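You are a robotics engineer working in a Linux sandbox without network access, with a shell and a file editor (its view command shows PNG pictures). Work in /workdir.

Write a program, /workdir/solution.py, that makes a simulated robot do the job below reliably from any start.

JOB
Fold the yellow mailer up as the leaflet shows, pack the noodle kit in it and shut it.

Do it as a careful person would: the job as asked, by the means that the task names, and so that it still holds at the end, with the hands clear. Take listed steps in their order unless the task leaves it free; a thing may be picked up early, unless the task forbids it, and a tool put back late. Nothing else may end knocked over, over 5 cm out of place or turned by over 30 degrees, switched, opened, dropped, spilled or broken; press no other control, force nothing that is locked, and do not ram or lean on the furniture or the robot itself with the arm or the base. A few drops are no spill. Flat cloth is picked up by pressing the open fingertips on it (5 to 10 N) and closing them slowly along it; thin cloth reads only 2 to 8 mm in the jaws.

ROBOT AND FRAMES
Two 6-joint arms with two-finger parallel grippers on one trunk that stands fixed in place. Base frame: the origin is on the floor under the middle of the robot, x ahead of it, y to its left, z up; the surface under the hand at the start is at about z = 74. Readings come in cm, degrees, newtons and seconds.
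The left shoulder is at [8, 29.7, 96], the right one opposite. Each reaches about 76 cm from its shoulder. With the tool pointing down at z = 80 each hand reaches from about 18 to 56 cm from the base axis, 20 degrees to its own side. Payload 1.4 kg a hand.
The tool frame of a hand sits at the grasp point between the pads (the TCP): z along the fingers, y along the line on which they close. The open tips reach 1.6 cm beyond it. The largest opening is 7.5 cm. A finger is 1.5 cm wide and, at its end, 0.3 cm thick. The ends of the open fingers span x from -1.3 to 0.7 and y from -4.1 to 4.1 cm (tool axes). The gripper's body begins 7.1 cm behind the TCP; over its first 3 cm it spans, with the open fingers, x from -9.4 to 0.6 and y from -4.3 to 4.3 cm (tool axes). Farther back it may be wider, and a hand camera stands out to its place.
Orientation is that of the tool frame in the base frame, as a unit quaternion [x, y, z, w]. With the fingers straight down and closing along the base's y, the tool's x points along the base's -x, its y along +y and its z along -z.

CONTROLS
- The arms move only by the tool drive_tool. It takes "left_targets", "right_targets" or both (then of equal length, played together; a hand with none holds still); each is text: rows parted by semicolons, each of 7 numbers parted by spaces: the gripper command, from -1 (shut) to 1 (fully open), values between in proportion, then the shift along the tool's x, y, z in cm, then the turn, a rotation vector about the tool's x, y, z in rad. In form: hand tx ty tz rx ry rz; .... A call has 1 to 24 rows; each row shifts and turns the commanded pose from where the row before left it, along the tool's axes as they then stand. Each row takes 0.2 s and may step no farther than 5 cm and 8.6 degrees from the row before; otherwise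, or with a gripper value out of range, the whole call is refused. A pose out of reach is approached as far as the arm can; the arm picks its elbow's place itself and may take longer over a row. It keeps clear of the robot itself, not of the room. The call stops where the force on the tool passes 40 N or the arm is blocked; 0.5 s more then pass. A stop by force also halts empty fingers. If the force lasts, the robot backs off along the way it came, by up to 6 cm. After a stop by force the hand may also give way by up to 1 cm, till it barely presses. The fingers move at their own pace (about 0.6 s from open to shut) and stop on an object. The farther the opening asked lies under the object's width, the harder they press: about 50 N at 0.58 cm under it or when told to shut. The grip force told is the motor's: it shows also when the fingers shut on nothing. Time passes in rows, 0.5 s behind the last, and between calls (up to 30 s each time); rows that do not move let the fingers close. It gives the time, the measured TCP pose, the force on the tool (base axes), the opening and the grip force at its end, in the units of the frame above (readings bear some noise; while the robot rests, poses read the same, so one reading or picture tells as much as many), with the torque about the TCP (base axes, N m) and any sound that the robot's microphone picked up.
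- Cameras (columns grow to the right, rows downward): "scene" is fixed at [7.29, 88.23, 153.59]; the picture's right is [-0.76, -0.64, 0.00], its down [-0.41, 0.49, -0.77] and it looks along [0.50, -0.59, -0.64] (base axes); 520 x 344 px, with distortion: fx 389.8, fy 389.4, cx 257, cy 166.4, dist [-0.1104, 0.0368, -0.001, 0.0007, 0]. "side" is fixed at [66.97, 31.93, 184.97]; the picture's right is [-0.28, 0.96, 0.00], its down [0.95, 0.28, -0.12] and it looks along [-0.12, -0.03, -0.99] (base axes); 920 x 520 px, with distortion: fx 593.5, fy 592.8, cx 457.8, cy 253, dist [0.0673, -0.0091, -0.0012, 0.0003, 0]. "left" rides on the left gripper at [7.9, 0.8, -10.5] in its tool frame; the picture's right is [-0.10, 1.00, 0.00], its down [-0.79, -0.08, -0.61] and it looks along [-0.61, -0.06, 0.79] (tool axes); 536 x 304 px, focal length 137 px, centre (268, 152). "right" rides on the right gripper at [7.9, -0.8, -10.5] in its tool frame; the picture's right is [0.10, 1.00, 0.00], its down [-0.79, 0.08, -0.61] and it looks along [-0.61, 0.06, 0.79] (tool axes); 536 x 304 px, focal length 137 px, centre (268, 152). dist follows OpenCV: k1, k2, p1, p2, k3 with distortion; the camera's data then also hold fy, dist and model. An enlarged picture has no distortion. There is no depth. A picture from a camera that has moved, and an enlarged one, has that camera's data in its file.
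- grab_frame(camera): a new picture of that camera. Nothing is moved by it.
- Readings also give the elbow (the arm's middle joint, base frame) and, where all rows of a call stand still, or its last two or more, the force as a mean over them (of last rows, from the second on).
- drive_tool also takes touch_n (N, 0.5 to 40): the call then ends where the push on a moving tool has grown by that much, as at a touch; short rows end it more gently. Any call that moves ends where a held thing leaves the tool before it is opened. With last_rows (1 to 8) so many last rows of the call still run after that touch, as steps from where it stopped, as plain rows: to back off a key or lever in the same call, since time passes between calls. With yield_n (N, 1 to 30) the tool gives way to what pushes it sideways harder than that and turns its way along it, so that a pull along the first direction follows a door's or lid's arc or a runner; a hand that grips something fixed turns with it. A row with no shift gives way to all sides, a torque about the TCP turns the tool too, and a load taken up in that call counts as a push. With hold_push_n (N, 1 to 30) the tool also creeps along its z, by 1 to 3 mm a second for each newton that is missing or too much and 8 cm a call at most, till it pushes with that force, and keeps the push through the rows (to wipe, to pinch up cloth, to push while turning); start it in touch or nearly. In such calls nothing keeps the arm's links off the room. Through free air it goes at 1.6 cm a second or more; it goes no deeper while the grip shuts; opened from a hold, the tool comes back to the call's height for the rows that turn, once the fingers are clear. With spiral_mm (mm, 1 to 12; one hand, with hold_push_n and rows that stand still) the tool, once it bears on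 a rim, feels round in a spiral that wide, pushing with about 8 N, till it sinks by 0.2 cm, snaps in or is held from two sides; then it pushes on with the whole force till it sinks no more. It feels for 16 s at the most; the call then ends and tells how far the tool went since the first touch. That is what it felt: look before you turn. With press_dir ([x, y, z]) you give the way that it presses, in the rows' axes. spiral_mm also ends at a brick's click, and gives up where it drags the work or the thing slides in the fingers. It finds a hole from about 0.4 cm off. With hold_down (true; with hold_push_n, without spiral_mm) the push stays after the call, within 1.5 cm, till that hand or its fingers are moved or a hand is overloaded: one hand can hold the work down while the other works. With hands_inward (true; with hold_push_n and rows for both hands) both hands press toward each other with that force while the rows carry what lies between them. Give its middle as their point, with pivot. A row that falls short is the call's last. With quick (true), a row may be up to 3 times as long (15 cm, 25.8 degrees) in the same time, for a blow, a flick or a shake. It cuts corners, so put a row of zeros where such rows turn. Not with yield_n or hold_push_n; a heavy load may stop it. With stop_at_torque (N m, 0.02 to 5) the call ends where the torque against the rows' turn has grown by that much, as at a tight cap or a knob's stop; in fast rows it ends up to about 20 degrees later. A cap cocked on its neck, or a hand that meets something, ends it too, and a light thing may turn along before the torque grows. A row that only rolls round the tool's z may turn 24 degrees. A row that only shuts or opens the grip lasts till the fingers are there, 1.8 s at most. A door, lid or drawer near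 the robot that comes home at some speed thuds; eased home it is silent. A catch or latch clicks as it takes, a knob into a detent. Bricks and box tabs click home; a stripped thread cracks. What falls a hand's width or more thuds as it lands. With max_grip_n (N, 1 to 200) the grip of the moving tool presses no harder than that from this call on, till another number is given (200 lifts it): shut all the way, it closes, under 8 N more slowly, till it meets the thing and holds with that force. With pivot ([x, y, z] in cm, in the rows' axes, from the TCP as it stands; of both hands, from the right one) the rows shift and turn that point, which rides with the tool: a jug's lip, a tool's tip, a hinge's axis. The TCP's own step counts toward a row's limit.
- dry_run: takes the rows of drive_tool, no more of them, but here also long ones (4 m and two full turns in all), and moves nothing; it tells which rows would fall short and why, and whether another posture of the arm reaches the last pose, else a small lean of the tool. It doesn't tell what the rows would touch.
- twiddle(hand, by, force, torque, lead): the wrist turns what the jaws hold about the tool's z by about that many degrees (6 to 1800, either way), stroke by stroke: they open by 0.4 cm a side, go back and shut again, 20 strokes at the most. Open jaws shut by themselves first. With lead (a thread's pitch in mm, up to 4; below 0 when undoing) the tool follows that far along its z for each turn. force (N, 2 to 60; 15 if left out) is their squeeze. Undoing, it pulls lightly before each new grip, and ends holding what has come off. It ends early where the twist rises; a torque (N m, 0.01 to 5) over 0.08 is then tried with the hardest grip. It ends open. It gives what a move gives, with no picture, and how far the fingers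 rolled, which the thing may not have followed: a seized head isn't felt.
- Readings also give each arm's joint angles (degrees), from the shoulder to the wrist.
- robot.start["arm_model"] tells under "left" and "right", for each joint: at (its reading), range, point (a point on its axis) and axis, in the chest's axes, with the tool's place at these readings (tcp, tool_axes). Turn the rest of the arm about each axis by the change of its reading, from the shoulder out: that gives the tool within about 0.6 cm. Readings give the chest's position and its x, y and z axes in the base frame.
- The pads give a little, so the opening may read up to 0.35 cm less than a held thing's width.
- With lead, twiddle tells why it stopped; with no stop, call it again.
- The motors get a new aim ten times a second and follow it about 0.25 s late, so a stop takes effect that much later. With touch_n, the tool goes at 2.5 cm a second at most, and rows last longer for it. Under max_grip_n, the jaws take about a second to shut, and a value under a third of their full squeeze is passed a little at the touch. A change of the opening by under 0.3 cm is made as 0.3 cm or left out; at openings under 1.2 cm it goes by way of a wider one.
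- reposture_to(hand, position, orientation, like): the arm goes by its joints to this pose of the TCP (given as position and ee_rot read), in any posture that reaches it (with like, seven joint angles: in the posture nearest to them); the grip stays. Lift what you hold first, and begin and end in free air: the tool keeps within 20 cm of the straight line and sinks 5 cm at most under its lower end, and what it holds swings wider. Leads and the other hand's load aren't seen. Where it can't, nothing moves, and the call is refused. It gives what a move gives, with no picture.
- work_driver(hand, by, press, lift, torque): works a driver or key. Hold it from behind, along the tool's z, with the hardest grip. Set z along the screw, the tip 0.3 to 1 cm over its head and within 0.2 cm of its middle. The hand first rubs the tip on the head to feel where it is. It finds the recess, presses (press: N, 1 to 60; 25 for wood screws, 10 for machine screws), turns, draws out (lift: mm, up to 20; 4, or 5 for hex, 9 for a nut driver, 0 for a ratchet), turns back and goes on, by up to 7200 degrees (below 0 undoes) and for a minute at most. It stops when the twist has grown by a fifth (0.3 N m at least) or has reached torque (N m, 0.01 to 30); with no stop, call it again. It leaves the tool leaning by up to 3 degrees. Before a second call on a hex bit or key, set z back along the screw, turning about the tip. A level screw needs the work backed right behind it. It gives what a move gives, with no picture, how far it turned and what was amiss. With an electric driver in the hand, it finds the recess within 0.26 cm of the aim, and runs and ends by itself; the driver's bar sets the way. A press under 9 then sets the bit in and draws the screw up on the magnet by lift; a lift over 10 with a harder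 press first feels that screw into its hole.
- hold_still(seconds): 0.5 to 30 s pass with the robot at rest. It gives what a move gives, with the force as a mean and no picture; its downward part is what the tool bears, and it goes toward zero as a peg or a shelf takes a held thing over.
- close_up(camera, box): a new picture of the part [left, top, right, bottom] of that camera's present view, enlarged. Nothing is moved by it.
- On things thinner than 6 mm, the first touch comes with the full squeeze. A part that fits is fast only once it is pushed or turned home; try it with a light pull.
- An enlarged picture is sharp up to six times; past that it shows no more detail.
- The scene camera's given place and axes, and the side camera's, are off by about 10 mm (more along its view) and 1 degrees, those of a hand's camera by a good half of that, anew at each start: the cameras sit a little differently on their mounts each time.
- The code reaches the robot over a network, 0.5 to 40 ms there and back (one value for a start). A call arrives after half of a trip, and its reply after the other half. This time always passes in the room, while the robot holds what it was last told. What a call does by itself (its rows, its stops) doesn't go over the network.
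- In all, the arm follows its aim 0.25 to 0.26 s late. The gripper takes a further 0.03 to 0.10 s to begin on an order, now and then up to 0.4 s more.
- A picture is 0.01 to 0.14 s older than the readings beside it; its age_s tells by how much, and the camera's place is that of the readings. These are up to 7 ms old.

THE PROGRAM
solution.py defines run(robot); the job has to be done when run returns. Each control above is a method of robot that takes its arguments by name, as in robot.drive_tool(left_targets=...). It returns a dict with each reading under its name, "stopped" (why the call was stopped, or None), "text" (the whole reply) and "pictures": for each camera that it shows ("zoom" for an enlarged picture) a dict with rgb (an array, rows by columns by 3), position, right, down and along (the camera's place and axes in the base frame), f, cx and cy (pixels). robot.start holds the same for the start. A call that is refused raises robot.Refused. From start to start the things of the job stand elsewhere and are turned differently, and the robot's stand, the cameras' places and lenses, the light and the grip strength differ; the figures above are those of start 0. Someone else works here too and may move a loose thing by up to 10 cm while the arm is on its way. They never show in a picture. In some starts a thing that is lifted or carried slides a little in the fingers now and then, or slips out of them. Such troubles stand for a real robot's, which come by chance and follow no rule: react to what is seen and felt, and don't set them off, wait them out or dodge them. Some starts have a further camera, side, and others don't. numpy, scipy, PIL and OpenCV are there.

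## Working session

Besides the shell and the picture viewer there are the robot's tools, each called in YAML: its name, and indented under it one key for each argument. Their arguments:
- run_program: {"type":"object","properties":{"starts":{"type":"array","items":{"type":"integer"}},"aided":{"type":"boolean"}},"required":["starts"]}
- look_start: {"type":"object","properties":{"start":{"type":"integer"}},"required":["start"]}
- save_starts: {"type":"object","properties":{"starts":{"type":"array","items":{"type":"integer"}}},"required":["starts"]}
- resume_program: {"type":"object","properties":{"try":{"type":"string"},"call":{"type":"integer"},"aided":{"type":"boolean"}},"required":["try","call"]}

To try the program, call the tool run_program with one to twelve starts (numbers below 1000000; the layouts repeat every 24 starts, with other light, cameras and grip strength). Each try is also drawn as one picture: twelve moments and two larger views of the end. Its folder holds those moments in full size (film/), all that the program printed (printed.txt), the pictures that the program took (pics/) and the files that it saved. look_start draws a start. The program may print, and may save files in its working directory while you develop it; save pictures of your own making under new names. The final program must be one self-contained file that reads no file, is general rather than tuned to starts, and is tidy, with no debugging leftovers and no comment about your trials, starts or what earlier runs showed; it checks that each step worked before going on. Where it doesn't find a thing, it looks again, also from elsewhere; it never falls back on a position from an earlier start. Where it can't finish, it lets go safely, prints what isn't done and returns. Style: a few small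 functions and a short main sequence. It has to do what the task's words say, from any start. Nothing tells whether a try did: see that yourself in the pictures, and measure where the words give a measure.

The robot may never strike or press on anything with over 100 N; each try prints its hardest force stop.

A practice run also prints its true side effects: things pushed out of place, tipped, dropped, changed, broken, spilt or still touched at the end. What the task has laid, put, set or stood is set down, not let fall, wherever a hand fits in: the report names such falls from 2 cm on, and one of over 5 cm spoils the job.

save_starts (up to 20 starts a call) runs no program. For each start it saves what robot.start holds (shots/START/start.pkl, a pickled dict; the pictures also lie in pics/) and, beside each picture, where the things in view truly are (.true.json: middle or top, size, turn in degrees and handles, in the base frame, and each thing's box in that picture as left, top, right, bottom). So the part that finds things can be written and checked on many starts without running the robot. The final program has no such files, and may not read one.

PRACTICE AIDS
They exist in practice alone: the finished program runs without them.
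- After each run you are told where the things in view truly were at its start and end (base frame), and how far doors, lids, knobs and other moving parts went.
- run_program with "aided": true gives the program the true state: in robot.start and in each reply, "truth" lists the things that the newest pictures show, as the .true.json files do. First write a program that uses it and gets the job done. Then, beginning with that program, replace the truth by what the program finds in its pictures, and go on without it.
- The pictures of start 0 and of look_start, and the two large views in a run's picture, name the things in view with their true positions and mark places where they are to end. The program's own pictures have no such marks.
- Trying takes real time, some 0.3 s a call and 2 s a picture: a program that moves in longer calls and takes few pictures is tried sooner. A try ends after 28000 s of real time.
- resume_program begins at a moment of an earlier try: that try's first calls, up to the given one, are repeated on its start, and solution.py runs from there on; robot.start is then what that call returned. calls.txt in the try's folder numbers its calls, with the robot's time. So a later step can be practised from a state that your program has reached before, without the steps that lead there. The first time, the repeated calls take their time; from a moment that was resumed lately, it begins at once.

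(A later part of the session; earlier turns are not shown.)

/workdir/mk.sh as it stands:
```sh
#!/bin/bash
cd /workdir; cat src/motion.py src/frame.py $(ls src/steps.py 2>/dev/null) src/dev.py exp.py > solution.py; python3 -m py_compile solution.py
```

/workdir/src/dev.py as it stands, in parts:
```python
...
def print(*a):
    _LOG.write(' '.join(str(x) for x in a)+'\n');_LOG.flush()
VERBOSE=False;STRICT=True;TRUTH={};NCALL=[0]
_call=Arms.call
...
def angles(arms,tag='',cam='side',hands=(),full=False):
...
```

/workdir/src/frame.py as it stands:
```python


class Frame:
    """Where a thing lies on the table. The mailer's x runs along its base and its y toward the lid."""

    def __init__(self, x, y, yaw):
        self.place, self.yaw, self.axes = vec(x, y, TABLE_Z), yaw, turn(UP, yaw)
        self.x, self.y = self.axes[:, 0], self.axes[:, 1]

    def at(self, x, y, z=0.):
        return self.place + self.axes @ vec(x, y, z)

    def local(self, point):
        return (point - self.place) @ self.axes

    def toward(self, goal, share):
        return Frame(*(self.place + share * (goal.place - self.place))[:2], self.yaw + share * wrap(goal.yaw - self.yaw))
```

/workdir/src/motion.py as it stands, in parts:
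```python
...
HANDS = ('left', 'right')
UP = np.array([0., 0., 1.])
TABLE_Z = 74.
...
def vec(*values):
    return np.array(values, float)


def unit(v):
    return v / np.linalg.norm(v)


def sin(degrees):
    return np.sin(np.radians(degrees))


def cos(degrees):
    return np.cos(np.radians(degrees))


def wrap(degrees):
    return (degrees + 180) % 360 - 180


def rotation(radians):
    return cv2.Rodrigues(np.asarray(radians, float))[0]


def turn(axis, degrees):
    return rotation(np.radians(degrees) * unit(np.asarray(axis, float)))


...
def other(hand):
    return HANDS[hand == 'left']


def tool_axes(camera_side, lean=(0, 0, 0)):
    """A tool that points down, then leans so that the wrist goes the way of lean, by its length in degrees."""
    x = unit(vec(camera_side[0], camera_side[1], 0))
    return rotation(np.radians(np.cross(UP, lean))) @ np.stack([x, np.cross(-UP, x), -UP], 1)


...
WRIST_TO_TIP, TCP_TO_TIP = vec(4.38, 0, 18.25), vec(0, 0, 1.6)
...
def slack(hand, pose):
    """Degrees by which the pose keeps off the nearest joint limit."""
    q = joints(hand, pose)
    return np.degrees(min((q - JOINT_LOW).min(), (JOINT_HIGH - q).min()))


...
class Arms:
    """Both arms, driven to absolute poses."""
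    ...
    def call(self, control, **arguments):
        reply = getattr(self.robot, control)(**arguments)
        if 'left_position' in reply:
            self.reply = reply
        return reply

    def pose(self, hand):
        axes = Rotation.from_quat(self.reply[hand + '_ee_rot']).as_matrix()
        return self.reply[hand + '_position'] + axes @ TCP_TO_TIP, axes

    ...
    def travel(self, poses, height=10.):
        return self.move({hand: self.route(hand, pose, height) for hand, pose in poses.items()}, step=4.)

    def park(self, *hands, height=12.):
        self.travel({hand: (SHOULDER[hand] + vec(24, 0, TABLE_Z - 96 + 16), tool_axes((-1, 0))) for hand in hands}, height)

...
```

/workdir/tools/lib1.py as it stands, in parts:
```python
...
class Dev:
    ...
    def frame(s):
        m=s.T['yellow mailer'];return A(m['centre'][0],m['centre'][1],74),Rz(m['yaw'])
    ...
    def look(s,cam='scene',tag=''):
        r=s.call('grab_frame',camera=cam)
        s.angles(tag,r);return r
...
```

View /workdir/v/a.png

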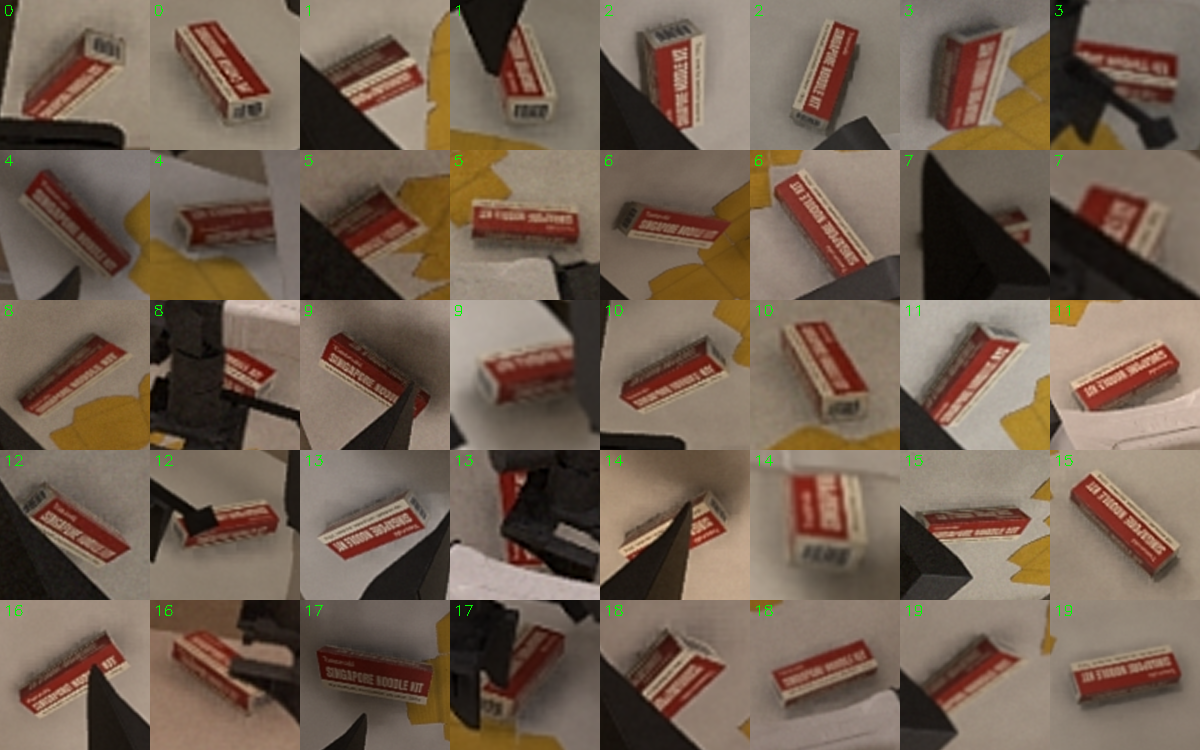

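```bash
cd /workdir; cat > src/vision.py <<'E'


# ---- What the things look like ----

def both_sides(outline):
    return outline + [(-x, y) for x, y in outline[::-1]]


def both_ends(outline):
    return outline + [(x, -y) for x, y in outline[::-1]]


def blank_panels():
    """Each panel of the flat blank as (the panel that it hangs on, a point of its crease, its way out, its outline)."""
    panels = {
        'base': (None, (0, 0), (0, 1), both_sides([(10.59, -6.6), (10.59, 6.6)])),
        'front': ('base', (0, -6.6), (0, -1), both_sides([(.4, -11.85), (.9, -12.3), (1.05, -12.82), (10.34, -12.82), (10.34, -6.6)])),
        'back': ('base', (0, 6.6), (0, 1), both_sides([(10.34, 6.6), (10.34, 12.82)])),
        'lid': ('back', (0, 12.82), (0, 1), both_sides([(9.76, 12.82), (9.76, 25.77)])),
        'tuck': ('lid', (0, 25.77), (0, 1), both_sides([(9.3, 25.77), (9.3, 29.3), (8.7, 30.7), (7.3, 31.32)]))}
    ear = [(10.34, 6.84), (16.1, 6.84), (16.45, 7.17), (16.45, 11.1), (14.04, 12.39), (10.34, 12.68)]
    wing = [(9.76, 13), (10.4, 13.1), (11.4, 13.6), (12.88, 15), (14.04, 16.65), (15.06, 18.47), (15.06, 23.32), (9.76, 25.25)]
    for hand, side in SIDE.items():
        for name, parent, outline in [
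                ('front ear', 'front', [(x, -y) for x, y in ear]), ('back ear', 'back', ear), ('wing', 'lid', wing),
                ('side', 'base', both_ends([(10.59, 6.7), (16.77, 6.7)])),
                ('rim', hand + ' side', both_ends([(16.77, 6.42), (17.26, 6.42)])),
                ('liner', hand + ' rim', both_ends([(17.26, 6.42), (23.2, 6.1)]))]:
            outline = [(side * x, y) for x, y in outline]
            panels[f'{hand} {name}'] = parent, outline[0], (side, 0), outline
    return panels


def rim_points(corners):
    """Points about a centimetre apart round a polygon; its corners are among them."""
    return np.concatenate([np.linspace(a, b, int(np.linalg.norm(b - a)) + 1, endpoint=False)
                           for a, b in zip(corners, np.roll(corners, -1, 0))])


SIDE = {'left': -1, 'right': 1}
PANELS = blank_panels()
RIMS = {name: rim_points(np.array([(x, y, 0.) for x, y in panel[3]])) for name, panel in PANELS.items()}


def mailer_faces(folds):
    """The mailer's panels in its own frame, with the creases folded by the given degrees."""
    placed = {None: (np.eye(3), .1 * UP)}
    for name, (parent, (x, y), (dx, dy), _) in PANELS.items():
        axes, shift = placed[parent]
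        folded = axes @ turn((dy, -dx, 0), folds.get(name, 0))
        placed[name] = folded, shift + (axes - folded) @ vec(x, y, 0)
    return [RIMS[name] @ placed[name][0].T + placed[name][1] for name in PANELS]


class View:
    """A picture with its camera."""

    def __init__(self, picture):
        self.picture, self.place = picture, vec(*picture['position'])
        self.axes = np.stack([picture[key] for key in ('right', 'down', 'along')], 1)
        self.rgb = cv2.GaussianBlur(picture['rgb'].astype(np.float32), (0, 0), .7)
        red, green, blue = np.moveaxis(self.rgb + 2, 2, 0)
        self.yellow = (green > 1.7 * blue) & (red < 1.8 * green) & (green > 25)
        self.red = (red > 1.8 * green) & (green < 1.7 * blue) & (red > 35)
        self.bright = blue > .3 * np.percentile(blue, 85)

    def pixels(self, points):
        picture = self.picture
        local = (points - self.place) @ self.axes
        x, y = np.moveaxis(np.clip(local[..., :2] / np.maximum(local[..., 2:], .5), -9, 9), -1, 0)
        k1, k2, p1, p2, _ = picture.get('dist', np.zeros(5))
        square = np.minimum(x * x + y * y, 2)
        scale = 1 + k1 * square + k2 * square ** 2
        x, y = x * scale + 2 * p1 * x * y + p2 * (square + 2 * x * x), y * scale + 2 * p2 * x * y + p1 * (square + 2 * y * y)
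        return np.stack([picture['cx'] - .5 + picture['f'] * x, picture['cy'] - .5 + picture.get('fy', picture['f']) * y], -1)

    def sample(self, image, pixels):
        """An image's values at pixels given as a table; 0 outside the picture."""
        return cv2.remap(image.astype(np.float32), pixels.astype(np.float32), None, cv2.INTER_LINEAR)

    def drawn(self, faces):
        mask = np.zeros(self.yellow.shape, np.uint8)
        for face in faces:
            cv2.fillPoly(mask, [np.round(16 * self.pixels(face)).astype(np.int32)], 1, shift=4)
        return mask

    def outline(self, faces, colour, reach):
        """Looks for the colour's edge across the faces' silhouette. Gives the numbers of the points that have one,
        their normals and where it lies, and how many points should have one."""
        rims = [self.pixels(face) for face in faces]
        points = np.concatenate(rims)
        along = np.concatenate([np.roll(rim, -1, 0) - np.roll(rim, 1, 0) for rim in rims])
        normals = along[:, ::-1] * (1, -1) / (np.linalg.norm(along, axis=1, keepdims=True) + 1e-9)
        across = lambda offsets: points[:, None] + normals[:, None] * offsets[:, None]
        covered = self.sample(self.drawn(faces), across(vec(-3.5, -2, 2, 3.5))).reshape(-1, 2, 2).mean(2)
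        normals *= np.sign(covered[:, :1] - covered[:, 1:])
        silhouette = np.abs(covered[:, 0] - covered[:, 1]) > .9
        offsets = np.arange(-reach - 2, reach + 2.1, .5)
        strong, weak = {'yellow': (1, 2), 'red': (0, 1)}[colour]
        own = getattr(self, colour)
        inside, outside, tint = (self.sample(image, across(offsets)) for image in
                                 (own, self.bright & ~own, self.rgb[..., strong] - self.rgb[..., weak]))
        drop = np.clip(tint[:, 3:-5] - tint[:, 5:-3], 0, None) * (inside[:, :-8] > .5) * (outside[:, 8:] > .5)
        offsets = offsets[4:-4]
        peak = offsets[np.argmax(drop / (1 + (offsets / reach) ** 2), 1)]
        weight = drop ** 2 * (np.abs(offsets - peak[:, None]) < 1.6)
        found = np.flatnonzero(silhouette & (weight.sum(1) > 0))
        shift = weight[found] @ offsets / weight[found].sum(1)
        near = np.abs(offsets) <= 1.5
        plain = (np.maximum(inside, outside)[:, :-8][:, near].min(1) > .5) & (np.maximum(inside, outside)[:, 8:][:, near].min(1) > .5)
        return found, normals[found], points[found] + shift[:, None] * normals[found], (silhouette & plain).sum()


def fit(views, colour, faces_of, guess, spread, reaches=(14, 9, 5, 3, 3)):
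    """Finds the values with which the faces' silhouettes lie on the colour's edges; faces_of gives the faces for
    each view. Gives the values and the share of the silhouette that agrees."""
    guess = values = vec(*guess)
    for reach in reaches:
        edges = [view.outline(faces, colour, reach) for view, faces in zip(views, faces_of(values))]

        def misses(trial):
            return np.concatenate([((view.pixels(np.concatenate(faces)[found]) - spots) * normals).sum(1)
                                   for view, faces, (found, normals, spots, _) in zip(views, faces_of(trial), edges)])

        def costs(trial):
            miss, scale = misses(trial), reach / 4
            return np.r_[np.sign(miss) * scale * np.sqrt(np.log1p((miss / scale) ** 2)), (trial - guess) / spread]

        values = least_squares(costs, values, x_scale=spread, max_nfev=8).x
    return values, (np.abs(misses(values)) < 1.2).sum() / max(30, sum(edge[3] for edge in edges))


def search(views, colour, faces, xs, ys, yaws):
    """The best of a grid of frames for the faces, by how much of them falls on their colour."""
    points = np.concatenate([face.mean(0) + share * (face[start::9] - face.mean(0)) for face in faces
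                             for start, share in ((0, .9), (4, .5))])
    places = np.array([(x, y, TABLE_Z) for x in xs for y in ys])
    proofs = [2. * getattr(view, colour) - (view.bright | getattr(view, colour)) for view in views]
    scores = [sum(view.sample(proof, view.pixels(places[:, None] + points @ turn(UP, yaw).T)).mean(1)
                  for view, proof in zip(views, proofs)) for yaw in yaws]
    yaw, place = np.unravel_index(np.argmax(scores), np.shape(scores))
    return Frame(*places[place, :2], yaws[yaw])
E
sed -i '/^SIDE = /d' src/steps.py
cat > tools/vt.py <<'E'
import pickle,json,glob,time,sys
exec(open('/workdir/src/motion.py').read()+open('/workdir/src/frame.py').read()+open('/workdir/src/vision.py').read())
from PIL import Image
np.set_printoptions(precision=2,suppress=True,linewidth=200)
def load(i):
    s=pickle.load(open(f'/workdir/shots/{i}/start.pkl','rb'));T={}
    for f in glob.glob(f'/workdir/shots/{i}/pics/*.true.json'):
        for t in json.load(open(f))['things']: T[t['name']]=t
    return s,T
def loadpic(png):
    p=json.load(open(png[:-4]+'.json'));p={k:(np.array(v) if isinstance(v,list) else v) for k,v in p.items()};p['rgb']=np.array(Image.open(png).convert('RGB'));return p
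def overlay(view,faces,colour='yellow',s=2):
    im=cv2.resize(view.picture['rgb'],None,fx=s,fy=s,interpolation=cv2.INTER_CUBIC)
    for f in faces: cv2.polylines(im,[np.round(16*((view.pixels(f)+.5)*s-.5)).astype('i4')],True,(0,0,255),1,cv2.LINE_AA,4)
    fo,n,sp,_=view.outline(faces,colour,3)
    for p in sp: cv2.circle(im,tuple(int(v) for v in np.round(16*((p+.5)*s-.5))),20,(0,255,0),-1,cv2.LINE_AA,4)
    return im
def moved(faces,frame,view=None,err=None):
    out=[f@frame.axes.T+frame.place for f in faces]
    if err is not None: out=[(f-view.place-err[:3])@rotation(np.radians(err[3:]))+view.place for f in out]
    return out
E
cat > t.py <<'E'
exec(open('tools/vt.py').read())
flat=mailer_faces({})
for i in range(0,20):
    s,T=load(i);m=T['yellow mailer'];V={c:View(p) for c,p in s['pictures'].items()}
    t0=time.time()
    g=search([V[c] for c in('scene','left','right')],'yellow',flat,np.arange(26,66,2.5),np.arange(-15,50,2.5),np.arange(-180,180,10))
    t1=time.time()
    F=Frame(*m['centre'][:2],m['yaw']);txt=''
    for c in('left','right','scene'):
        v,q=fit([V[c]],'yellow',lambda e:[moved(flat,F,V[c],e)],np.zeros(6),vec(1.5,1.5,1.5,4,4,4))
        txt+=' %s %s %.2f'%(c[0],np.round(v,1),q)
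    print(i,(g.place-F.place)[:2].round(1),wrap(g.yaw-F.yaw),txt,'%.1f %.1f'%(t1-t0,time.time()-t1))
E
python3 t.py
```

```text
0 [-1.4 -0.8] -5.0  l [ 0.1  0.3  0.2 -1.5 -0.3 -0.5] 1.04 r [-1.4  1.1 -1.3  3.7 -3.3  0.3] 1.06 s [ 1.3 -1.3 -1.8 -0.3  0.5  1.2] 1.04 0.3 0.3
1 [-0.2 -2.2] 0.0  l [-1.1  0.3  0.6  1.2 -1.4 -1.7] 1.01 r [ 0.8 -0.2  0.1  2.6  1.6  0.8] 1.02 s [ 0.6  0.6 -1.   0.1  0.1 -0.4] 1.07 0.3 0.3
2 [-0.1 -0.6] 4.0  l [-1.  -0.2 -0.7  0.9 -3.7  0.4] 1.07 r [ 0.8 -0.2 -0.1  0.9  1.9 -1.7] 1.02 s [ 0.3 -0.6 -0.1 -0.6  1.2  1. ] 1.06 0.3 0.3
3 [-2.8  0.6] 3.0  l [-0.7  0.5 -0.4 -2.5 -2.6 -2.1] 1.05 r [-0.  -0.2 -0.  -2.6  1.5  0.2] 1.02 s [ 0.7 -0.8 -1.  -0.4 -0.7  1.4] 1.06 0.3 0.3
4 [ 1.1 -2.8] -7.0  l [ 0.5 -0.3  0.9  0.5  1.5  3.2] 1.03 r [ 0.3  0.5  0.6 -1.9  1.5 -0.9] 1.01 s [1.1 0.8 0.4 0.6 0.4 0.3] 1.02 0.3 0.3
5 [-1.   2.1] -1.0  l [-0.3  0.2  0.3  2.8 -1.8 -4. ] 1.02 r [-0.1 -0.  -0.3  0.6  0.9  0.1] 1.00 s [-0.   0.3 -1.8  0.  -0.  -0.8] 0.98 0.3 0.3
6 [-0.2 -0.3] 1.0  l [-0.6 -0.2  1.  -0.9  0.5  2.5] 1.05 r [ 0.6 -0.3  0.8  1.3  3.1 -0.2] 0.99 s [ 1.3 -0.8  0.4 -0.4 -0.4  0.8] 1.01 0.3 0.3
7 [0.1 0.4] 2.0  l [ 0.4  0.2  0.5 -0.9  1.7  1.1] 1.01 r [-0.4 -0.4 -0.   0.8 -0.7 -0.2] 1.00 s [ 1.4  0.2 -0.6 -0.3 -0.4 -1.1] 1.05 0.3 0.3
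8 [ 2.  -0.5] -1.0  l [-0.5 -0.2 -0.4 -1.5  1.2  2.8] 1.01 r [ 0.1 -0.5 -1.2 -1.7 -1.8  1.4] 1.04 s [-0.8 -0.3  0.8  0.3  0.3  0.5] 1.04 0.3 0.3
9 [0.1 0.9] 3.0  l [ 0.9  0.9 -0.1 -2.5  0.2 -2.6] 1.05 r [-0.3 -0.9  2.2 -4.4  3.4  0.3] 1.01 s [-0.5  0.5  0.1 -0.   0.2 -0.4] 1.03 0.3 0.3
10 [ 1.4 -0.2] 6.0  l [ 1.   0.  -0.4  3.4  1.5 -2.4] 1.04 r [ 0.8  0.2 -0.2 -1.9  2.9 -2.6] 1.00 s [-0.8  1.4  0.6 -0.6 -0.4 -0.8] 1.01 0.3 0.3
11 [-0.9 -1.5] -7.0  l [-0.1 -0.5  0.4 -0.5 -0.4  2.4] 1.02 r [-1.3 -0.2 -0.2  1.9 -3.  -1.2] 1.05 s [-0.  -0.3  0.5  1.  -0.1 -0.1] 1.02 0.3 0.3
12 [-1.   1.1] 1.0  l [-0.7  0.   1.  -1.6 -0.8  3.3] 1.02 r [ 2.7  2.3 -2.   1.1  0.5  5.4] 0.52 s [ 0.1 -0.   0.  -0.4 -0.1  1.3] 1.02 0.3 0.3
13 [0.  0.5] -1.0  l [-0.7 -0.3 -0.   0.   0.4  2.7] 1.05 r [ 0.2 -1.8  0.6  1.  -0.7  5.6] 1.00 s [ 0.4  0.8 -1.1 -0.5  0.3 -0.3] 1.11 0.3 0.3
14 [-0.1 -0.4] 2.0  l [-0.5  0.2 -0.6 -1.4 -1.7  0.5] 1.03 r [ 0.4 -1.3 -0.  -3.2  2.2  0.4] 1.04 s [ 0.3  0.  -0.2  0.6 -0.7 -0.1] 1.05 0.3 0.3
15 [0.4 1.9] 1.0  l [-0.9  0.7  1.1  0.9 -1.1 -0.8] 1.01 r [ 0.2 -0.4  0.4 -1.3  2.3  0.3] 1.03 s [-0.2 -0.8  1.8 -0.9  0.1 -1.1] 1.04 0.3 0.3
16 [0.1 0.9] 1.0  l [-1.6 -0.6 -0.7 -1.  -4.4  0.3] 1.04 r [-1.7 -1.1  0.3  2.7 -1.7  0.4] 1.01 s [ 0.3  1.4  1.1 -0.8  0.3 -0.4] 1.01 0.3 0.3
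17 [ 0.8 -1.7] 5.0  l [ 1.5  0.7 -0.3  0.9  3.3 -0.3] 0.99 r [-0.3  0.5 -0.7 -1.3 -3.3 -0.5] 0.97 s [ 0.4 -0.2  0.   0.6 -0.1 -0.4] 0.99 0.3 0.3
18 [-0.1 -1.1] -2.0  l [-0.6  0.3 -0.2 -0.6 -0.7  0.2] 1.07 r [-0.3 -0.   0.   1.8 -0.1 -0.9] 1.00 s [-0.9 -1.8  2.  -0.1  0.8 -1.1] 1.01 0.3 0.3
19 [-1.7  2. ] 0.0  l [-0.5  0.1  1.3 -1.2  0.6 -1.1] 1.01 r [-0.6 -0.2  0.5 -0.1  1.4 -2.2] 0.99 s [ 0.7  0.4 -2.  -0.5 -0.9  0.3] 1.01 0.3 0.3
```

```bash
cd /workdir; sed -i 's#src/frame.py #src/frame.py src/vision.py #' mk.sh; cat > exp.py <<'E'
def main(robot):
    arms=Arms(robot);f=angles(arms,'start',cam='scene');rng=np.random.default_rng(1);data=[]
    arms.park(*HANDS)
    for hand in HANDS:
        n=0;s=-SIDE[hand]
        arms.travel({other(hand):(vec(25,-42*s,92),tool_axes((-1,0)))},16)
        while n<24:
            a=rng.uniform(0,360);l=rng.uniform(0,360)
            axes=tool_axes((cos(a),sin(a)),rng.uniform(0,62)*vec(cos(l),sin(l),0))
            tip=vec(rng.uniform(30,50),rng.uniform(-12,22)*s,74+rng.uniform(8,16))
            cam=tip+axes@vec(7.9,0,-12.1);look=axes@vec(-.61,0,.79);wrist=tip-axes@WRIST_TO_TIP
            if slack(hand,(tip,axes))<8 or cam[2]<86 or look[2]>-.35 or wrist[0]<24 or wrist[1]*s<-8: continue
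            if look@unit(f.at(0,6)-cam)<.6: continue
            n+=1;arms.travel({hand:(tip,axes)},14)
            p=arms.call('grab_frame',camera=hand)['pictures'][hand]
            data.append((hand,arms.pose(hand),arms.reply[hand+'_joint angles'],p))
        data.append((hand,arms.pose(hand),None,arms.call('close_up',camera=hand,box=[208,112,328,192])['pictures']['zoom']))
        arms.park(hand,height=16)
    pickle.dump((data,TRUTH['yellow mailer']),open('data.pkl','wb'))
E
sed -i 's/^VERBOSE=False;STRICT=True/VERBOSE=False;STRICT=False/' src/dev.py; ./mk.sh
```

```text
(no output)
```

run_program:
  starts: [10,16,9,17]
  aided: true

```text
start 10: the program ran to its end; ended at 215 s after 115 calls; force stops 0; side effects: none; picture: runs/090_start10/film.png
truly, at the start (base frame, cm): yellow mailer middle [37.1, 2.7, 74.1], turned -106.0 degrees; noodle kit middle [67.0, -23.2, 75.9], turned 130.0 degrees; yellow mailer inside top [37.5, 2.6, 74.2], turned -106.0 degrees; yellow mailer right inner wall middle [31.6, -16.9, 74.1], turned to 0.0 degrees (shut 90.0, open 0.0); yellow mailer right wall top middle [32.5, -13.7, 74.1], turned to 0.0 degrees (shut 90.0, open 0.0); yellow mailer right back ear middle [42.7, -12.7, 74.1], turned to 0.0 degrees (shut 90.0, open 0.0); yellow mailer right outer wall middle [33.4, -10.5, 74.1], turned to 0.0 degrees (shut 90.0, open 0.0); yellow mailer left front ear middle [31.5, 18.1, 74.1], turned to -0.0 degrees (shut 90.0, open 0.0); yellow mailer front wall middle [27.8, 5.3, 74.1], turned to 0.0 degrees (shut 90.0, open 0.0); yellow mailer left outer wall middle [40.8, 15.9, 74.1], turned to 0.0 degrees (shut 90.0, open 0.0); yellow mailer left wall top middle [41.7, 19.1, 74.1], turned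 to 0.0 degrees (shut 90.0, open 0.0); yellow mailer right lid wing middle [52.6, -14.3, 74.1], turned to 0.0 degrees (shut 90.0, open 0.0); yellow mailer left inner wall middle [42.6, 22.3, 74.1], turned to 0.0 degrees (shut 90.0, open 0.0); yellow mailer right front ear middle [24.3, -7.5, 74.1], turned to -0.0 degrees (shut 90.0, open 0.0); yellow mailer left back ear middle [49.9, 12.9, 74.1], turned to 0.0 degrees (shut 90.0, open 0.0); yellow mailer back wall middle [46.4, 0.1, 74.1], turned to -0.0 degrees (shut 90.0, open 0.0)
truly, at the end (base frame, cm): yellow mailer middle [37.1, 2.7, 74.1], turned -106.0 degrees; noodle kit middle [67.0, -23.2, 75.9], turned 130.0 degrees; yellow mailer inside top [37.5, 2.6, 74.2], turned -106.0 degrees; yellow mailer right inner wall middle [31.6, -16.9, 74.1], turned to 0.0 degrees (shut 90.0, open 0.0); yellow mailer right wall top middle [32.5, -13.7, 74.1], turned to 0.0 degrees (shut 90.0, open 0.0); yellow mailer right outer wall middle [33.4, -10.5, 74.1], turned to 0.0 degrees (shut 90.0, open 0.0); yellow mailer right back ear middle [42.7, -12.7, 74.1], turned to 0.0 degrees (shut 90.0, open 0.0); yellow mailer right front ear middle [24.3, -7.5, 74.1], turned to -0.0 degrees (shut 90.0, open 0.0); yellow mailer left front ear middle [31.5, 18.1, 74.1], turned to -0.0 degrees (shut 90.0, open 0.0); yellow mailer right lid wing middle [52.6, -14.3, 74.1], turned to 0.0 degrees (shut 90.0, open 0.0); yellow mailer left inner wall middle [42.6, 22.3, 74.1], turned to 0.0 degrees (shut 90.0, open 0.0); yellow mailer left wall top middle [41.7, 19.1, 74.1], turned to 0.0 degrees (shut 90.0, open 0.0); yellow mailer left outer wall middle [40.8, 15.9, 74.1], turned to 0.0 degrees (shut 90.0, open 0.0); yellow mailer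 back wall middle [46.4, 0.1, 74.1], turned to -0.0 degrees (shut 90.0, open 0.0); yellow mailer front wall middle [27.8, 5.3, 74.1], turned to 0.0 degrees (shut 90.0, open 0.0); yellow mailer lid middle [55.6, -2.5, 74.1], turned to 0.0 degrees (shut 90.0, open 0.0)
truly, parts that move: yellow mailer right inner wall turns from 90 (shut) to 0 (open) degrees: 0 at the start, 0 to 0 on the way, 0 at the end; yellow mailer right wall top turns from 90 (shut) to 0 (open) degrees: 0 at the start, 0 to 0 on the way, 0 at the end; yellow mailer right back ear turns from 90 (shut) to 0 (open) degrees: 0 at the start, 0 to 0 on the way, 0 at the end; yellow mailer right outer wall turns from 90 (shut) to 0 (open) degrees: 0 at the start, 0 to 0 on the way, 0 at the end; yellow mailer left front ear turns from 90 (shut) to 0 (open) degrees: -0 at the start, -0 to -0 on the way, -0 at the end; yellow mailer front wall turns from 90 (shut) to 0 (open) degrees: 0 at the start, 0 to 0 on the way, 0 at the end; yellow mailer left outer wall turns from 90 (shut) to 0 (open) degrees: 0 at the start, 0 to 0 on the way, 0 at the end; yellow mailer left wall top turns from 90 (shut) to 0 (open) degrees: 0 at the start, 0 to 0 on the way, 0 at the end

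start 16: the program ran to its end; ended at 215 s after 112 calls; force stops 0; side effects: none; picture: runs/090_start16/film.png
truly, at the start (base frame, cm): yellow mailer middle [40.9, 16.6, 74.1], turned -71.0 degrees; noodle kit middle [43.7, -33.7, 75.9], turned 136.0 degrees; yellow mailer inside top [41.3, 16.8, 74.2], turned -71.0 degrees; yellow mailer front wall middle [31.8, 13.4, 74.1], turned to 0.0 degrees (shut 90.0, open 0.0); yellow mailer right front ear middle [36.4, 0.9, 74.1], turned to -0.0 degrees (shut 90.0, open 0.0); yellow mailer left front ear middle [27.5, 26.0, 74.1], turned to -0.0 degrees (shut 90.0, open 0.0); yellow mailer right outer wall middle [45.5, 3.7, 74.1], turned to 0.0 degrees (shut 90.0, open 0.0); yellow mailer left outer wall middle [36.4, 29.5, 74.1], turned to 0.0 degrees (shut 90.0, open 0.0); yellow mailer right wall top middle [46.6, 0.6, 74.1], turned to 0.0 degrees (shut 90.0, open 0.0); yellow mailer left wall top middle [35.3, 32.7, 74.1], turned to 0.0 degrees (shut 90.0, open 0.0); yellow mailer back wall middle [50.1, 19.8, 74.1], turned to -0.0 degrees (shut 90.0, open 0.0); yellow mailer right inner wall middle [47.7, -2.5, 74.1], turned to 0.0 degrees (shut 90.0, open 0.0); yellow mailer left inner wall middle [34.2, 35.8, 74.1], turned to 0.0 degrees (shut 90.0, open 0.0); yellow mailer right back ear middle [54.4, 7.2, 74.1], turned to 0.0 degrees (shut 90.0, open 0.0); yellow mailer left back ear middle [45.5, 32.3, 74.1], turned to 0.0 degrees (shut 90.0, open 0.0); yellow mailer lid middle [59.1, 23.0, 74.1], turned to 0.0 degrees (shut 90.0, open 0.0)
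truly, at the end (base frame, cm): yellow mailer middle [40.9, 16.6, 74.1], turned -71.0 degrees; noodle kit middle [43.7, -33.7, 75.9], turned 136.0 degrees; yellow mailer inside top [41.3, 16.8, 74.2], turned -71.0 degrees; yellow mailer left inner wall middle [34.2, 35.8, 74.1], turned to 0.0 degrees (shut 90.0, open 0.0); yellow mailer left wall top middle [35.3, 32.7, 74.1], turned to 0.0 degrees (shut 90.0, open 0.0); yellow mailer left front ear middle [27.5, 26.0, 74.1], turned to -0.0 degrees (shut 90.0, open 0.0); yellow mailer left outer wall middle [36.4, 29.5, 74.1], turned to 0.0 degrees (shut 90.0, open 0.0); yellow mailer left back ear middle [45.5, 32.3, 74.1], turned to 0.0 degrees (shut 90.0, open 0.0); yellow mailer front wall middle [31.8, 13.4, 74.1], turned to 0.0 degrees (shut 90.0, open 0.0); yellow mailer right front ear middle [36.4, 0.9, 74.1], turned to -0.0 degrees (shut 90.0, open 0.0); yellow mailer left lid wing middle [55.3, 34.5, 74.1], turned to 0.0 degrees (shut 90.0, open 0.0); yellow mailer right inner wall middle [47.7, -2.5, 74.1], turned to 0.0 degrees (shut 90.0, open 0.0); yellow mailer right wall top middle [46.6, 0.6, 74.1], turned to 0.0 degrees (shut 90.0, open 0.0); yellow mailer back wall middle [50.1, 19.8, 74.1], turned to -0.0 degrees (shut 90.0, open 0.0); yellow mailer right outer wall middle [45.5, 3.7, 74.1], turned to 0.0 degrees (shut 90.0, open 0.0); yellow mailer lid middle [59.1, 23.0, 74.1], turned to 0.0 degrees (shut 90.0, open 0.0)
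truly, parts that move: yellow mailer front wall turns from 90 (shut) to 0 (open) degrees: 0 at the start, 0 to 0 on the way, 0 at the end; yellow mailer right front ear turns from 90 (shut) to 0 (open) degrees: -0 at the start, -0 to -0 on the way, -0 at the end; yellow mailer left front ear turns from 90 (shut) to 0 (open) degrees: -0 at the start, -0 to -0 on the way, -0 at the end; yellow mailer right outer wall turns from 90 (shut) to 0 (open) degrees: 0 at the start, 0 to 0 on the way, 0 at the end; yellow mailer left outer wall turns from 90 (shut) to 0 (open) degrees: 0 at the start, 0 to 0 on the way, 0 at the end; yellow mailer right wall top turns from 90 (shut) to 0 (open) degrees: 0 at the start, 0 to 0 on the way, 0 at the end; yellow mailer left wall top turns from 90 (shut) to 0 (open) degrees: 0 at the start, 0 to 0 on the way, 0 at the end; yellow mailer back wall turns from 90 (shut) to 0 (open) degrees: -0 at the start, -0 to -0 on the way, -0 at the end

start 9: the program ran to its end; ended at 209 s after 111 calls; force stops 0; side effects: none; picture: runs/090_start9/film.png
truly, at the start (base frame, cm): yellow mailer middle [35.9, 21.6, 74.1], turned -93.0 degrees; noodle kit middle [43.6, -23.1, 75.9], turned 57.0 degrees; yellow mailer inside top [36.3, 21.6, 74.2], turned -93.0 degrees; yellow mailer right inner wall middle [35.0, 1.3, 74.1], turned to 0.0 degrees (shut 90.0, open 0.0); yellow mailer left outer wall middle [36.5, 35.3, 74.1], turned to 0.0 degrees (shut 90.0, open 0.0); yellow mailer right wall top middle [35.2, 4.6, 74.1], turned to 0.0 degrees (shut 90.0, open 0.0); yellow mailer left wall top middle [36.7, 38.6, 74.1], turned to 0.0 degrees (shut 90.0, open 0.0); yellow mailer left front ear middle [27.0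, 35.3, 74.1], turned to -0.0 degrees (shut 90.0, open 0.0); yellow mailer front wall middle [26.3, 22.0, 74.1], turned to 0.0 degrees (shut 90.0, open 0.0); yellow mailer left back ear middle [46.0, 34.5, 74.1], turned to 0.0 degrees (shut 90.0, open 0.0); yellow mailer back wall middle [45.6, 21.2, 74.1], turned to -0.0 degrees (shut 90.0, open 0.0); yellow mailer right outer wall middle [35.3, 7.9, 74.1], turned to 0.0 degrees (shut 90.0, open 0.0); yellow mailer left inner wall middle [36.8, 41.9, 74.1], turned to 0.0 degrees (shut 90.0, open 0.0); yellow mailer right front ear middle [25.8, 8.7, 74.1], turned to -0.0 degrees (shut 90.0, open 0.0); yellow mailer right back ear middle [44.9, 7.9, 74.1], turned to 0.0 degrees (shut 90.0, open 0.0); yellow mailer left lid wing middle [56.0, 32.8, 74.1], turned to 0.0 degrees (shut 90.0, open 0.0)
truly, at the end (base frame, cm): yellow mailer middle [35.9, 21.6, 74.1], turned -93.0 degrees; noodle kit middle [43.6, -23.1, 75.9], turned 57.0 degrees; yellow mailer inside top [36.3, 21.6, 74.2], turned -93.0 degrees; yellow mailer left front ear middle [27.0, 35.3, 74.1], turned to -0.0 degrees (shut 90.0, open 0.0); yellow mailer left inner wall middle [36.8, 41.9, 74.1], turned to 0.0 degrees (shut 90.0, open 0.0); yellow mailer left wall top middle [36.7, 38.6, 74.1], turned to 0.0 degrees (shut 90.0, open 0.0); yellow mailer left outer wall middle [36.5, 35.3, 74.1], turned to 0.0 degrees (shut 90.0, open 0.0); yellow mailer front wall middle [26.3, 22.0, 74.1], turned to 0.0 degrees (shut 90.0, open 0.0); yellow mailer left back ear middle [46.0, 34.5, 74.1], turned to 0.0 degrees (shut 90.0, open 0.0); yellow mailer back wall middle [45.6, 21.2, 74.1], turned to -0.0 degrees (shut 90.0, open 0.0); yellow mailer right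 inner wall middle [35.0, 1.3, 74.1], turned to 0.0 degrees (shut 90.0, open 0.0); yellow mailer left lid wing middle [56.0, 32.8, 74.1], turned to 0.0 degrees (shut 90.0, open 0.0); yellow mailer right front ear middle [25.8, 8.7, 74.1], turned to -0.0 degrees (shut 90.0, open 0.0); yellow mailer right wall top middle [35.2, 4.6, 74.1], turned to 0.0 degrees (shut 90.0, open 0.0); yellow mailer right outer wall middle [35.3, 7.9, 74.1], turned to 0.0 degrees (shut 90.0, open 0.0); yellow mailer lid middle [55.2, 20.7, 74.1], turned to 0.0 degrees (shut 90.0, open 0.0)
truly, parts that move: yellow mailer right inner wall turns from 90 (shut) to 0 (open) degrees: 0 at the start, 0 to 0 on the way, 0 at the end; yellow mailer left outer wall turns from 90 (shut) to 0 (open) degrees: 0 at the start, 0 to 0 on the way, 0 at the end; yellow mailer right wall top turns from 90 (shut) to 0 (open) degrees: 0 at the start, 0 to 0 on the way, 0 at the end; yellow mailer left wall top turns from 90 (shut) to 0 (open) degrees: 0 at the start, 0 to 0 on the way, 0 at the end; yellow mailer left front ear turns from 90 (shut) to 0 (open) degrees: -0 at the start, -0 to -0 on the way, -0 at the end; yellow mailer front wall turns from 90 (shut) to 0 (open) degrees: 0 at the start, 0 to 0 on the way, 0 at the end; yellow mailer left back ear turns from 90 (shut) to 0 (open) degrees: 0 at the start, 0 to 0 on the way, 0 at the end; yellow mailer back wall turns from 90 (shut) to 0 (open) degrees: -0 at the start, -0 to -0 on the way, -0 at the end

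start 17: the program ran to its end; ended at 220 s after 116 calls; force stops 0; side effects: none; picture: runs/090_start17/film.png
truly, at the start (base frame, cm): yellow mailer middle [37.7, 4.2, 74.1], turned -75.0 degrees; noodle kit middle [39.2, -22.9, 76.0], turned 86.0 degrees; yellow mailer inside top [38.1, 4.3, 74.2], turned -75.0 degrees; yellow mailer right front ear middle [32.0, -11.2, 74.1], turned to 0.0 degrees (shut 90.0, open 0.0); yellow mailer right inner wall middle [43.1, -15.4, 74.1], turned to -0.0 degrees (shut 90.0, open 0.0); yellow mailer right wall top middle [42.2, -12.2, 74.1], turned to -0.0 degrees (shut 90.0, open 0.0); yellow mailer left outer wall middle [34.1, 17.4, 74.1], turned to 0.0 degrees (shut 90.0, open 0.0); yellow mailer front wall middle [28.4, 1.6, 74.1], turned to 0.0 degrees (shut 90.0, open 0.0); yellow mailer left front ear middle [25.0, 14.5, 74.1], turned to 0.0 degrees (shut 90.0, open 0.0); yellow mailer right outer wall middle [41.3, -9.0, 74.1], turned to 0.0 degrees (shut 90.0, open 0.0); yellow mailer left wall top middle [33.2, 20.6, 74.1], turned to -0.0 degrees (shut 90.0, open 0.0); yellow mailer left inner wall middle [32.4, 23.8, 74.1], turned to -0.0 degrees (shut 90.0, open 0.0); yellow mailer back wall middle [47.1, 6.7, 74.1], turned to -0.0 degrees (shut 90.0, open 0.0); yellow mailer left back ear middle [43.4, 19.5, 74.1], turned to 0.0 degrees (shut 90.0, open 0.0); yellow mailer right back ear middle [50.4, -6.1, 74.1], turned to 0.0 degrees (shut 90.0, open 0.0); yellow mailer lid middle [56.3, 9.3, 74.1], turned to 0.0 degrees (shut 90.0, open 0.0)
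truly, at the end (base frame, cm): yellow mailer middle [37.7, 4.2, 74.1], turned -75.0 degrees; noodle kit middle [39.2, -22.9, 76.0], turned 86.0 degrees; yellow mailer inside top [38.1, 4.3, 74.2], turned -75.0 degrees; yellow mailer right front ear middle [32.0, -11.2, 74.1], turned to 0.0 degrees (shut 90.0, open 0.0); yellow mailer right inner wall middle [43.1, -15.4, 74.1], turned to -0.0 degrees (shut 90.0, open 0.0); yellow mailer left inner wall middle [32.4, 23.8, 74.1], turned to -0.0 degrees (shut 90.0, open 0.0); yellow mailer right wall top middle [42.2, -12.2, 74.1], turned to -0.0 degrees (shut 90.0, open 0.0); yellow mailer left wall top middle [33.2, 20.6, 74.1], turned to -0.0 degrees (shut 90.0, open 0.0); yellow mailer right outer wall middle [41.3, -9.0, 74.1], turned to 0.0 degrees (shut 90.0, open 0.0); yellow mailer left outer wall middle [34.1, 17.4, 74.1], turned to 0.0 degrees (shut 90.0, open 0.0); yellow mailer left front ear middle [25.0, 14.5, 74.1], turned to 0.0 degrees (shut 90.0, open 0.0); yellow mailer left back ear middle [43.4, 19.5, 74.1], turned to 0.0 degrees (shut 90.0, open 0.0); yellow mailer right back ear middle [50.4, -6.1, 74.1], turned to 0.0 degrees (shut 90.0, open 0.0); yellow mailer front wall middle [28.4, 1.6, 74.1], turned to 0.0 degrees (shut 90.0, open 0.0); yellow mailer left lid wing middle [53.4, 21.0, 74.1], turned to 0.0 degrees (shut 90.0, open 0.0); yellow mailer back wall middle [47.1, 6.7, 74.1], turned to -0.0 degrees (shut 90.0, open 0.0)
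truly, parts that move: yellow mailer right front ear turns from 90 (shut) to 0 (open) degrees: 0 at the start, 0 to 0 on the way, 0 at the end; yellow mailer right inner wall turns from 90 (shut) to 0 (open) degrees: -0 at the start, -0 to -0 on the way, -0 at the end; yellow mailer right wall top turns from 90 (shut) to 0 (open) degrees: -0 at the start, -0 to -0 on the way, -0 at the end; yellow mailer left outer wall turns from 90 (shut) to 0 (open) degrees: 0 at the start, 0 to 0 on the way, 0 at the end; yellow mailer front wall turns from 90 (shut) to 0 (open) degrees: 0 at the start, 0 to 0 on the way, 0 at the end; yellow mailer left front ear turns from 90 (shut) to 0 (open) degrees: 0 at the start, 0 to 0 on the way, 0 at the end; yellow mailer right outer wall turns from 90 (shut) to 0 (open) degrees: 0 at the start, 0 to 0 on the way, 0 at the end; yellow mailer left wall top turns from 90 (shut) to 0 (open) degrees: -0 at the start, -0 to -0 on the way, -0 at the end
```

```bash
cd /workdir; cat > t.py <<'E'
exec(open('tools/vt.py').read())
flat=mailer_faces({});out={}
for i in (10,16,9,17):
    data,m=pickle.load(open(glob.glob(f'runs/090_start{i}/**/data.pkl',recursive=True)[0],'rb'));F=Frame(*m['centre'][:2],m['yaw']);rows=[]
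    for hand,pose,q,p in data:
        if q is None: continue
        V=View(p);v,s=fit([V],'yellow',lambda e:[moved(flat,F,V,e)],np.zeros(6),vec(2,2,2,5,5,5),(25,18,12,8,5,3,3))
        R=rotation(np.radians(v[3:]));tip=V.place+v[:3]+R@(pose[0]-V.place)
        rows.append((hand,pose,np.radians(q),V.place+v[:3],R@V.axes,s,V.place,V.axes))
        if i==10 and len(rows)%2: print(hand[0],np.round(q),'tip',(tip-pose[0]).round(1),'rot',v[3:].round(1),'%.2f'%s)
    out[i]=rows
    for h in HANDS:
        e=np.array([r[3]+r[4]@r[7].T@(r[1][0]-r[6])-r[1][0] for r in rows if r[0]==h and r[5]>.9]);print(i,h,len(e),'mean',e.mean(0),'sd',e.std(0))
pickle.dump(out,open('v/cal.pkl','wb'))
E
python3 t.py
```

```text
l [ 13.  29.   0. 110.  21.  41.  56.] tip [ 1.2 -0.1 -1. ] rot [ 2.6  1.3 -0.9] 0.93
l [ 42.  36.   0.  90.  54. 113. -99.] tip [-0.1  1.2 -0.5] rot [ 3.9  2.9 -2.3] 0.98
l [ 45.  30.   0.  89.  52.  74. -94.] tip [-0.4  1.5 -0.9] rot [ 3.6  1.3 -1.9] 1.03
l [ 18.  29.   0.  96.  54.  90. -25.] tip [-0.  -0.3 -0.3] rot [ 2.3  2.3 -2.6] 1.04
l [ 48.  54.   0.  56.  64.  97. -77.] tip [-0.3  1.1 -0.8] rot [ 4.1  1.9 -2.3] 1.08
l [ 44.  41.   0.  88.  23.  96. -60.] tip [-0.1  0.7 -1.4] rot [ 4.2  1.5 -2. ] 0.89
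l [16. 40.  0. 66. 73. 92. 63.] tip [ 0.9  0.3 -0.6] rot [ 2.9  3.2 -2.5] 1.00
l [12. 48.  0. 66. 61. 66. 56.] tip [ 0.8  0.  -0.8] rot [ 2.8  2.5 -2.1] 1.06
l [ 46.  31.   0. 104.  27. 104. -74.] tip [ 0.1  1.1 -1. ] rot [ 4.3  2.  -1.9] 0.91
l [ 53.  44.   0.  80.  38. 106. -59.] tip [ 0.2  1.  -1.1] rot [ 4.9  1.4 -2. ] 0.90
l [ 37.  28.   0.  98.  28.  96. 100.] tip [ 1.3  1.4 -1.2] rot [ 4.7  2.2 -1.5] 1.03
l [  39.   27.    0.  103.   41.   90. -104.] tip [-0.5  1.2 -0.9] rot [ 3.6  2.3 -2.3] 0.98
r [ 59.  21.   0. 102.  32.  88. -45.] tip [ 0.7 -1.5 -1.3] rot [-3.6  2.2 -2.6] 1.01
r [ 14.  29.   0. 103.  35.  74.  46.] tip [ 0.4 -0.6 -1.3] rot [-1.6  3.9 -2.5] 1.03
r [ 5. 46.  0. 76. 73. 72. 26.] tip [ 0.3 -0.1 -0.3] rot [-2.5  4.  -1.9] 0.94
r [14. 54.  0. 59. 69. 76. 37.] tip [ 0.3 -0.6 -0.9] rot [-2.3  3.3 -2.4] 1.02
r [ 59.  44.   0.  81.  66. 108. -47.] tip [ 1.  -1.5 -0.4] rot [-3.   0.  -2.4] 0.97
r [ 12.  16.   0. 103.  64.  87.  30.] tip [ 0.2 -0.4 -0.5] rot [-2.4  3.  -2.6] 1.01
r [ 7. 41.  0. 79. 50. 72. 19.] tip [ 0.3 -0.2 -0.9] rot [-1.2  4.2 -2.7] 1.01
r [29. 49.  0. 65. 49. 79.  9.] tip [ 0.5 -0.9 -1.1] rot [-2.6  3.4 -2.8] 1.04
r [ 13.  15.   0. 109.  51.  87.  29.] tip [ 0.2 -0.4 -0.7] rot [-2.   3.4 -2.8] 1.01
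r [ 25.  25.   0. 101.  51.  92. -17.] tip [ 0.2 -0.7 -0.7] rot [-2.2  2.6 -2.7] 0.90
r [52. 32.  0. 87. 40. 98. 60.] tip [ 1.  -1.5 -1.3] rot [-3.1  1.4 -2.6] 1.05
r [ 22.  26.   0. 103.  52.  89.  59.] tip [ 0.4 -0.9 -0.6] rot [-3.   2.9 -2.7] 0.99
10 left 21 mean [ 0.24  0.76 -0.91] sd [0.63 0.49 0.34]
10 right 23 mean [ 0.43 -0.74 -0.89] sd [0.34 0.49 0.35]
16 left 23 mean [-0.5  -0.58  0.32] sd [0.27 0.24 0.38]
16 right 21 mean [-0.41 -0.96  0.3 ] sd [0.78 0.33 0.36]
9 left 22 mean [ 0.14  0.26 -0.42] sd [0.44 0.68 0.41]
9 right 22 mean [-0.04 -2.25  0.68] sd [1.06 0.65 0.96]
17 left 14 mean [ 0.13  0.75 -1.02] sd [0.57 0.5  0.33]
17 right 21 mean [ 0.2   0.45 -0.15] sd [0.36 0.6  0.38]
```

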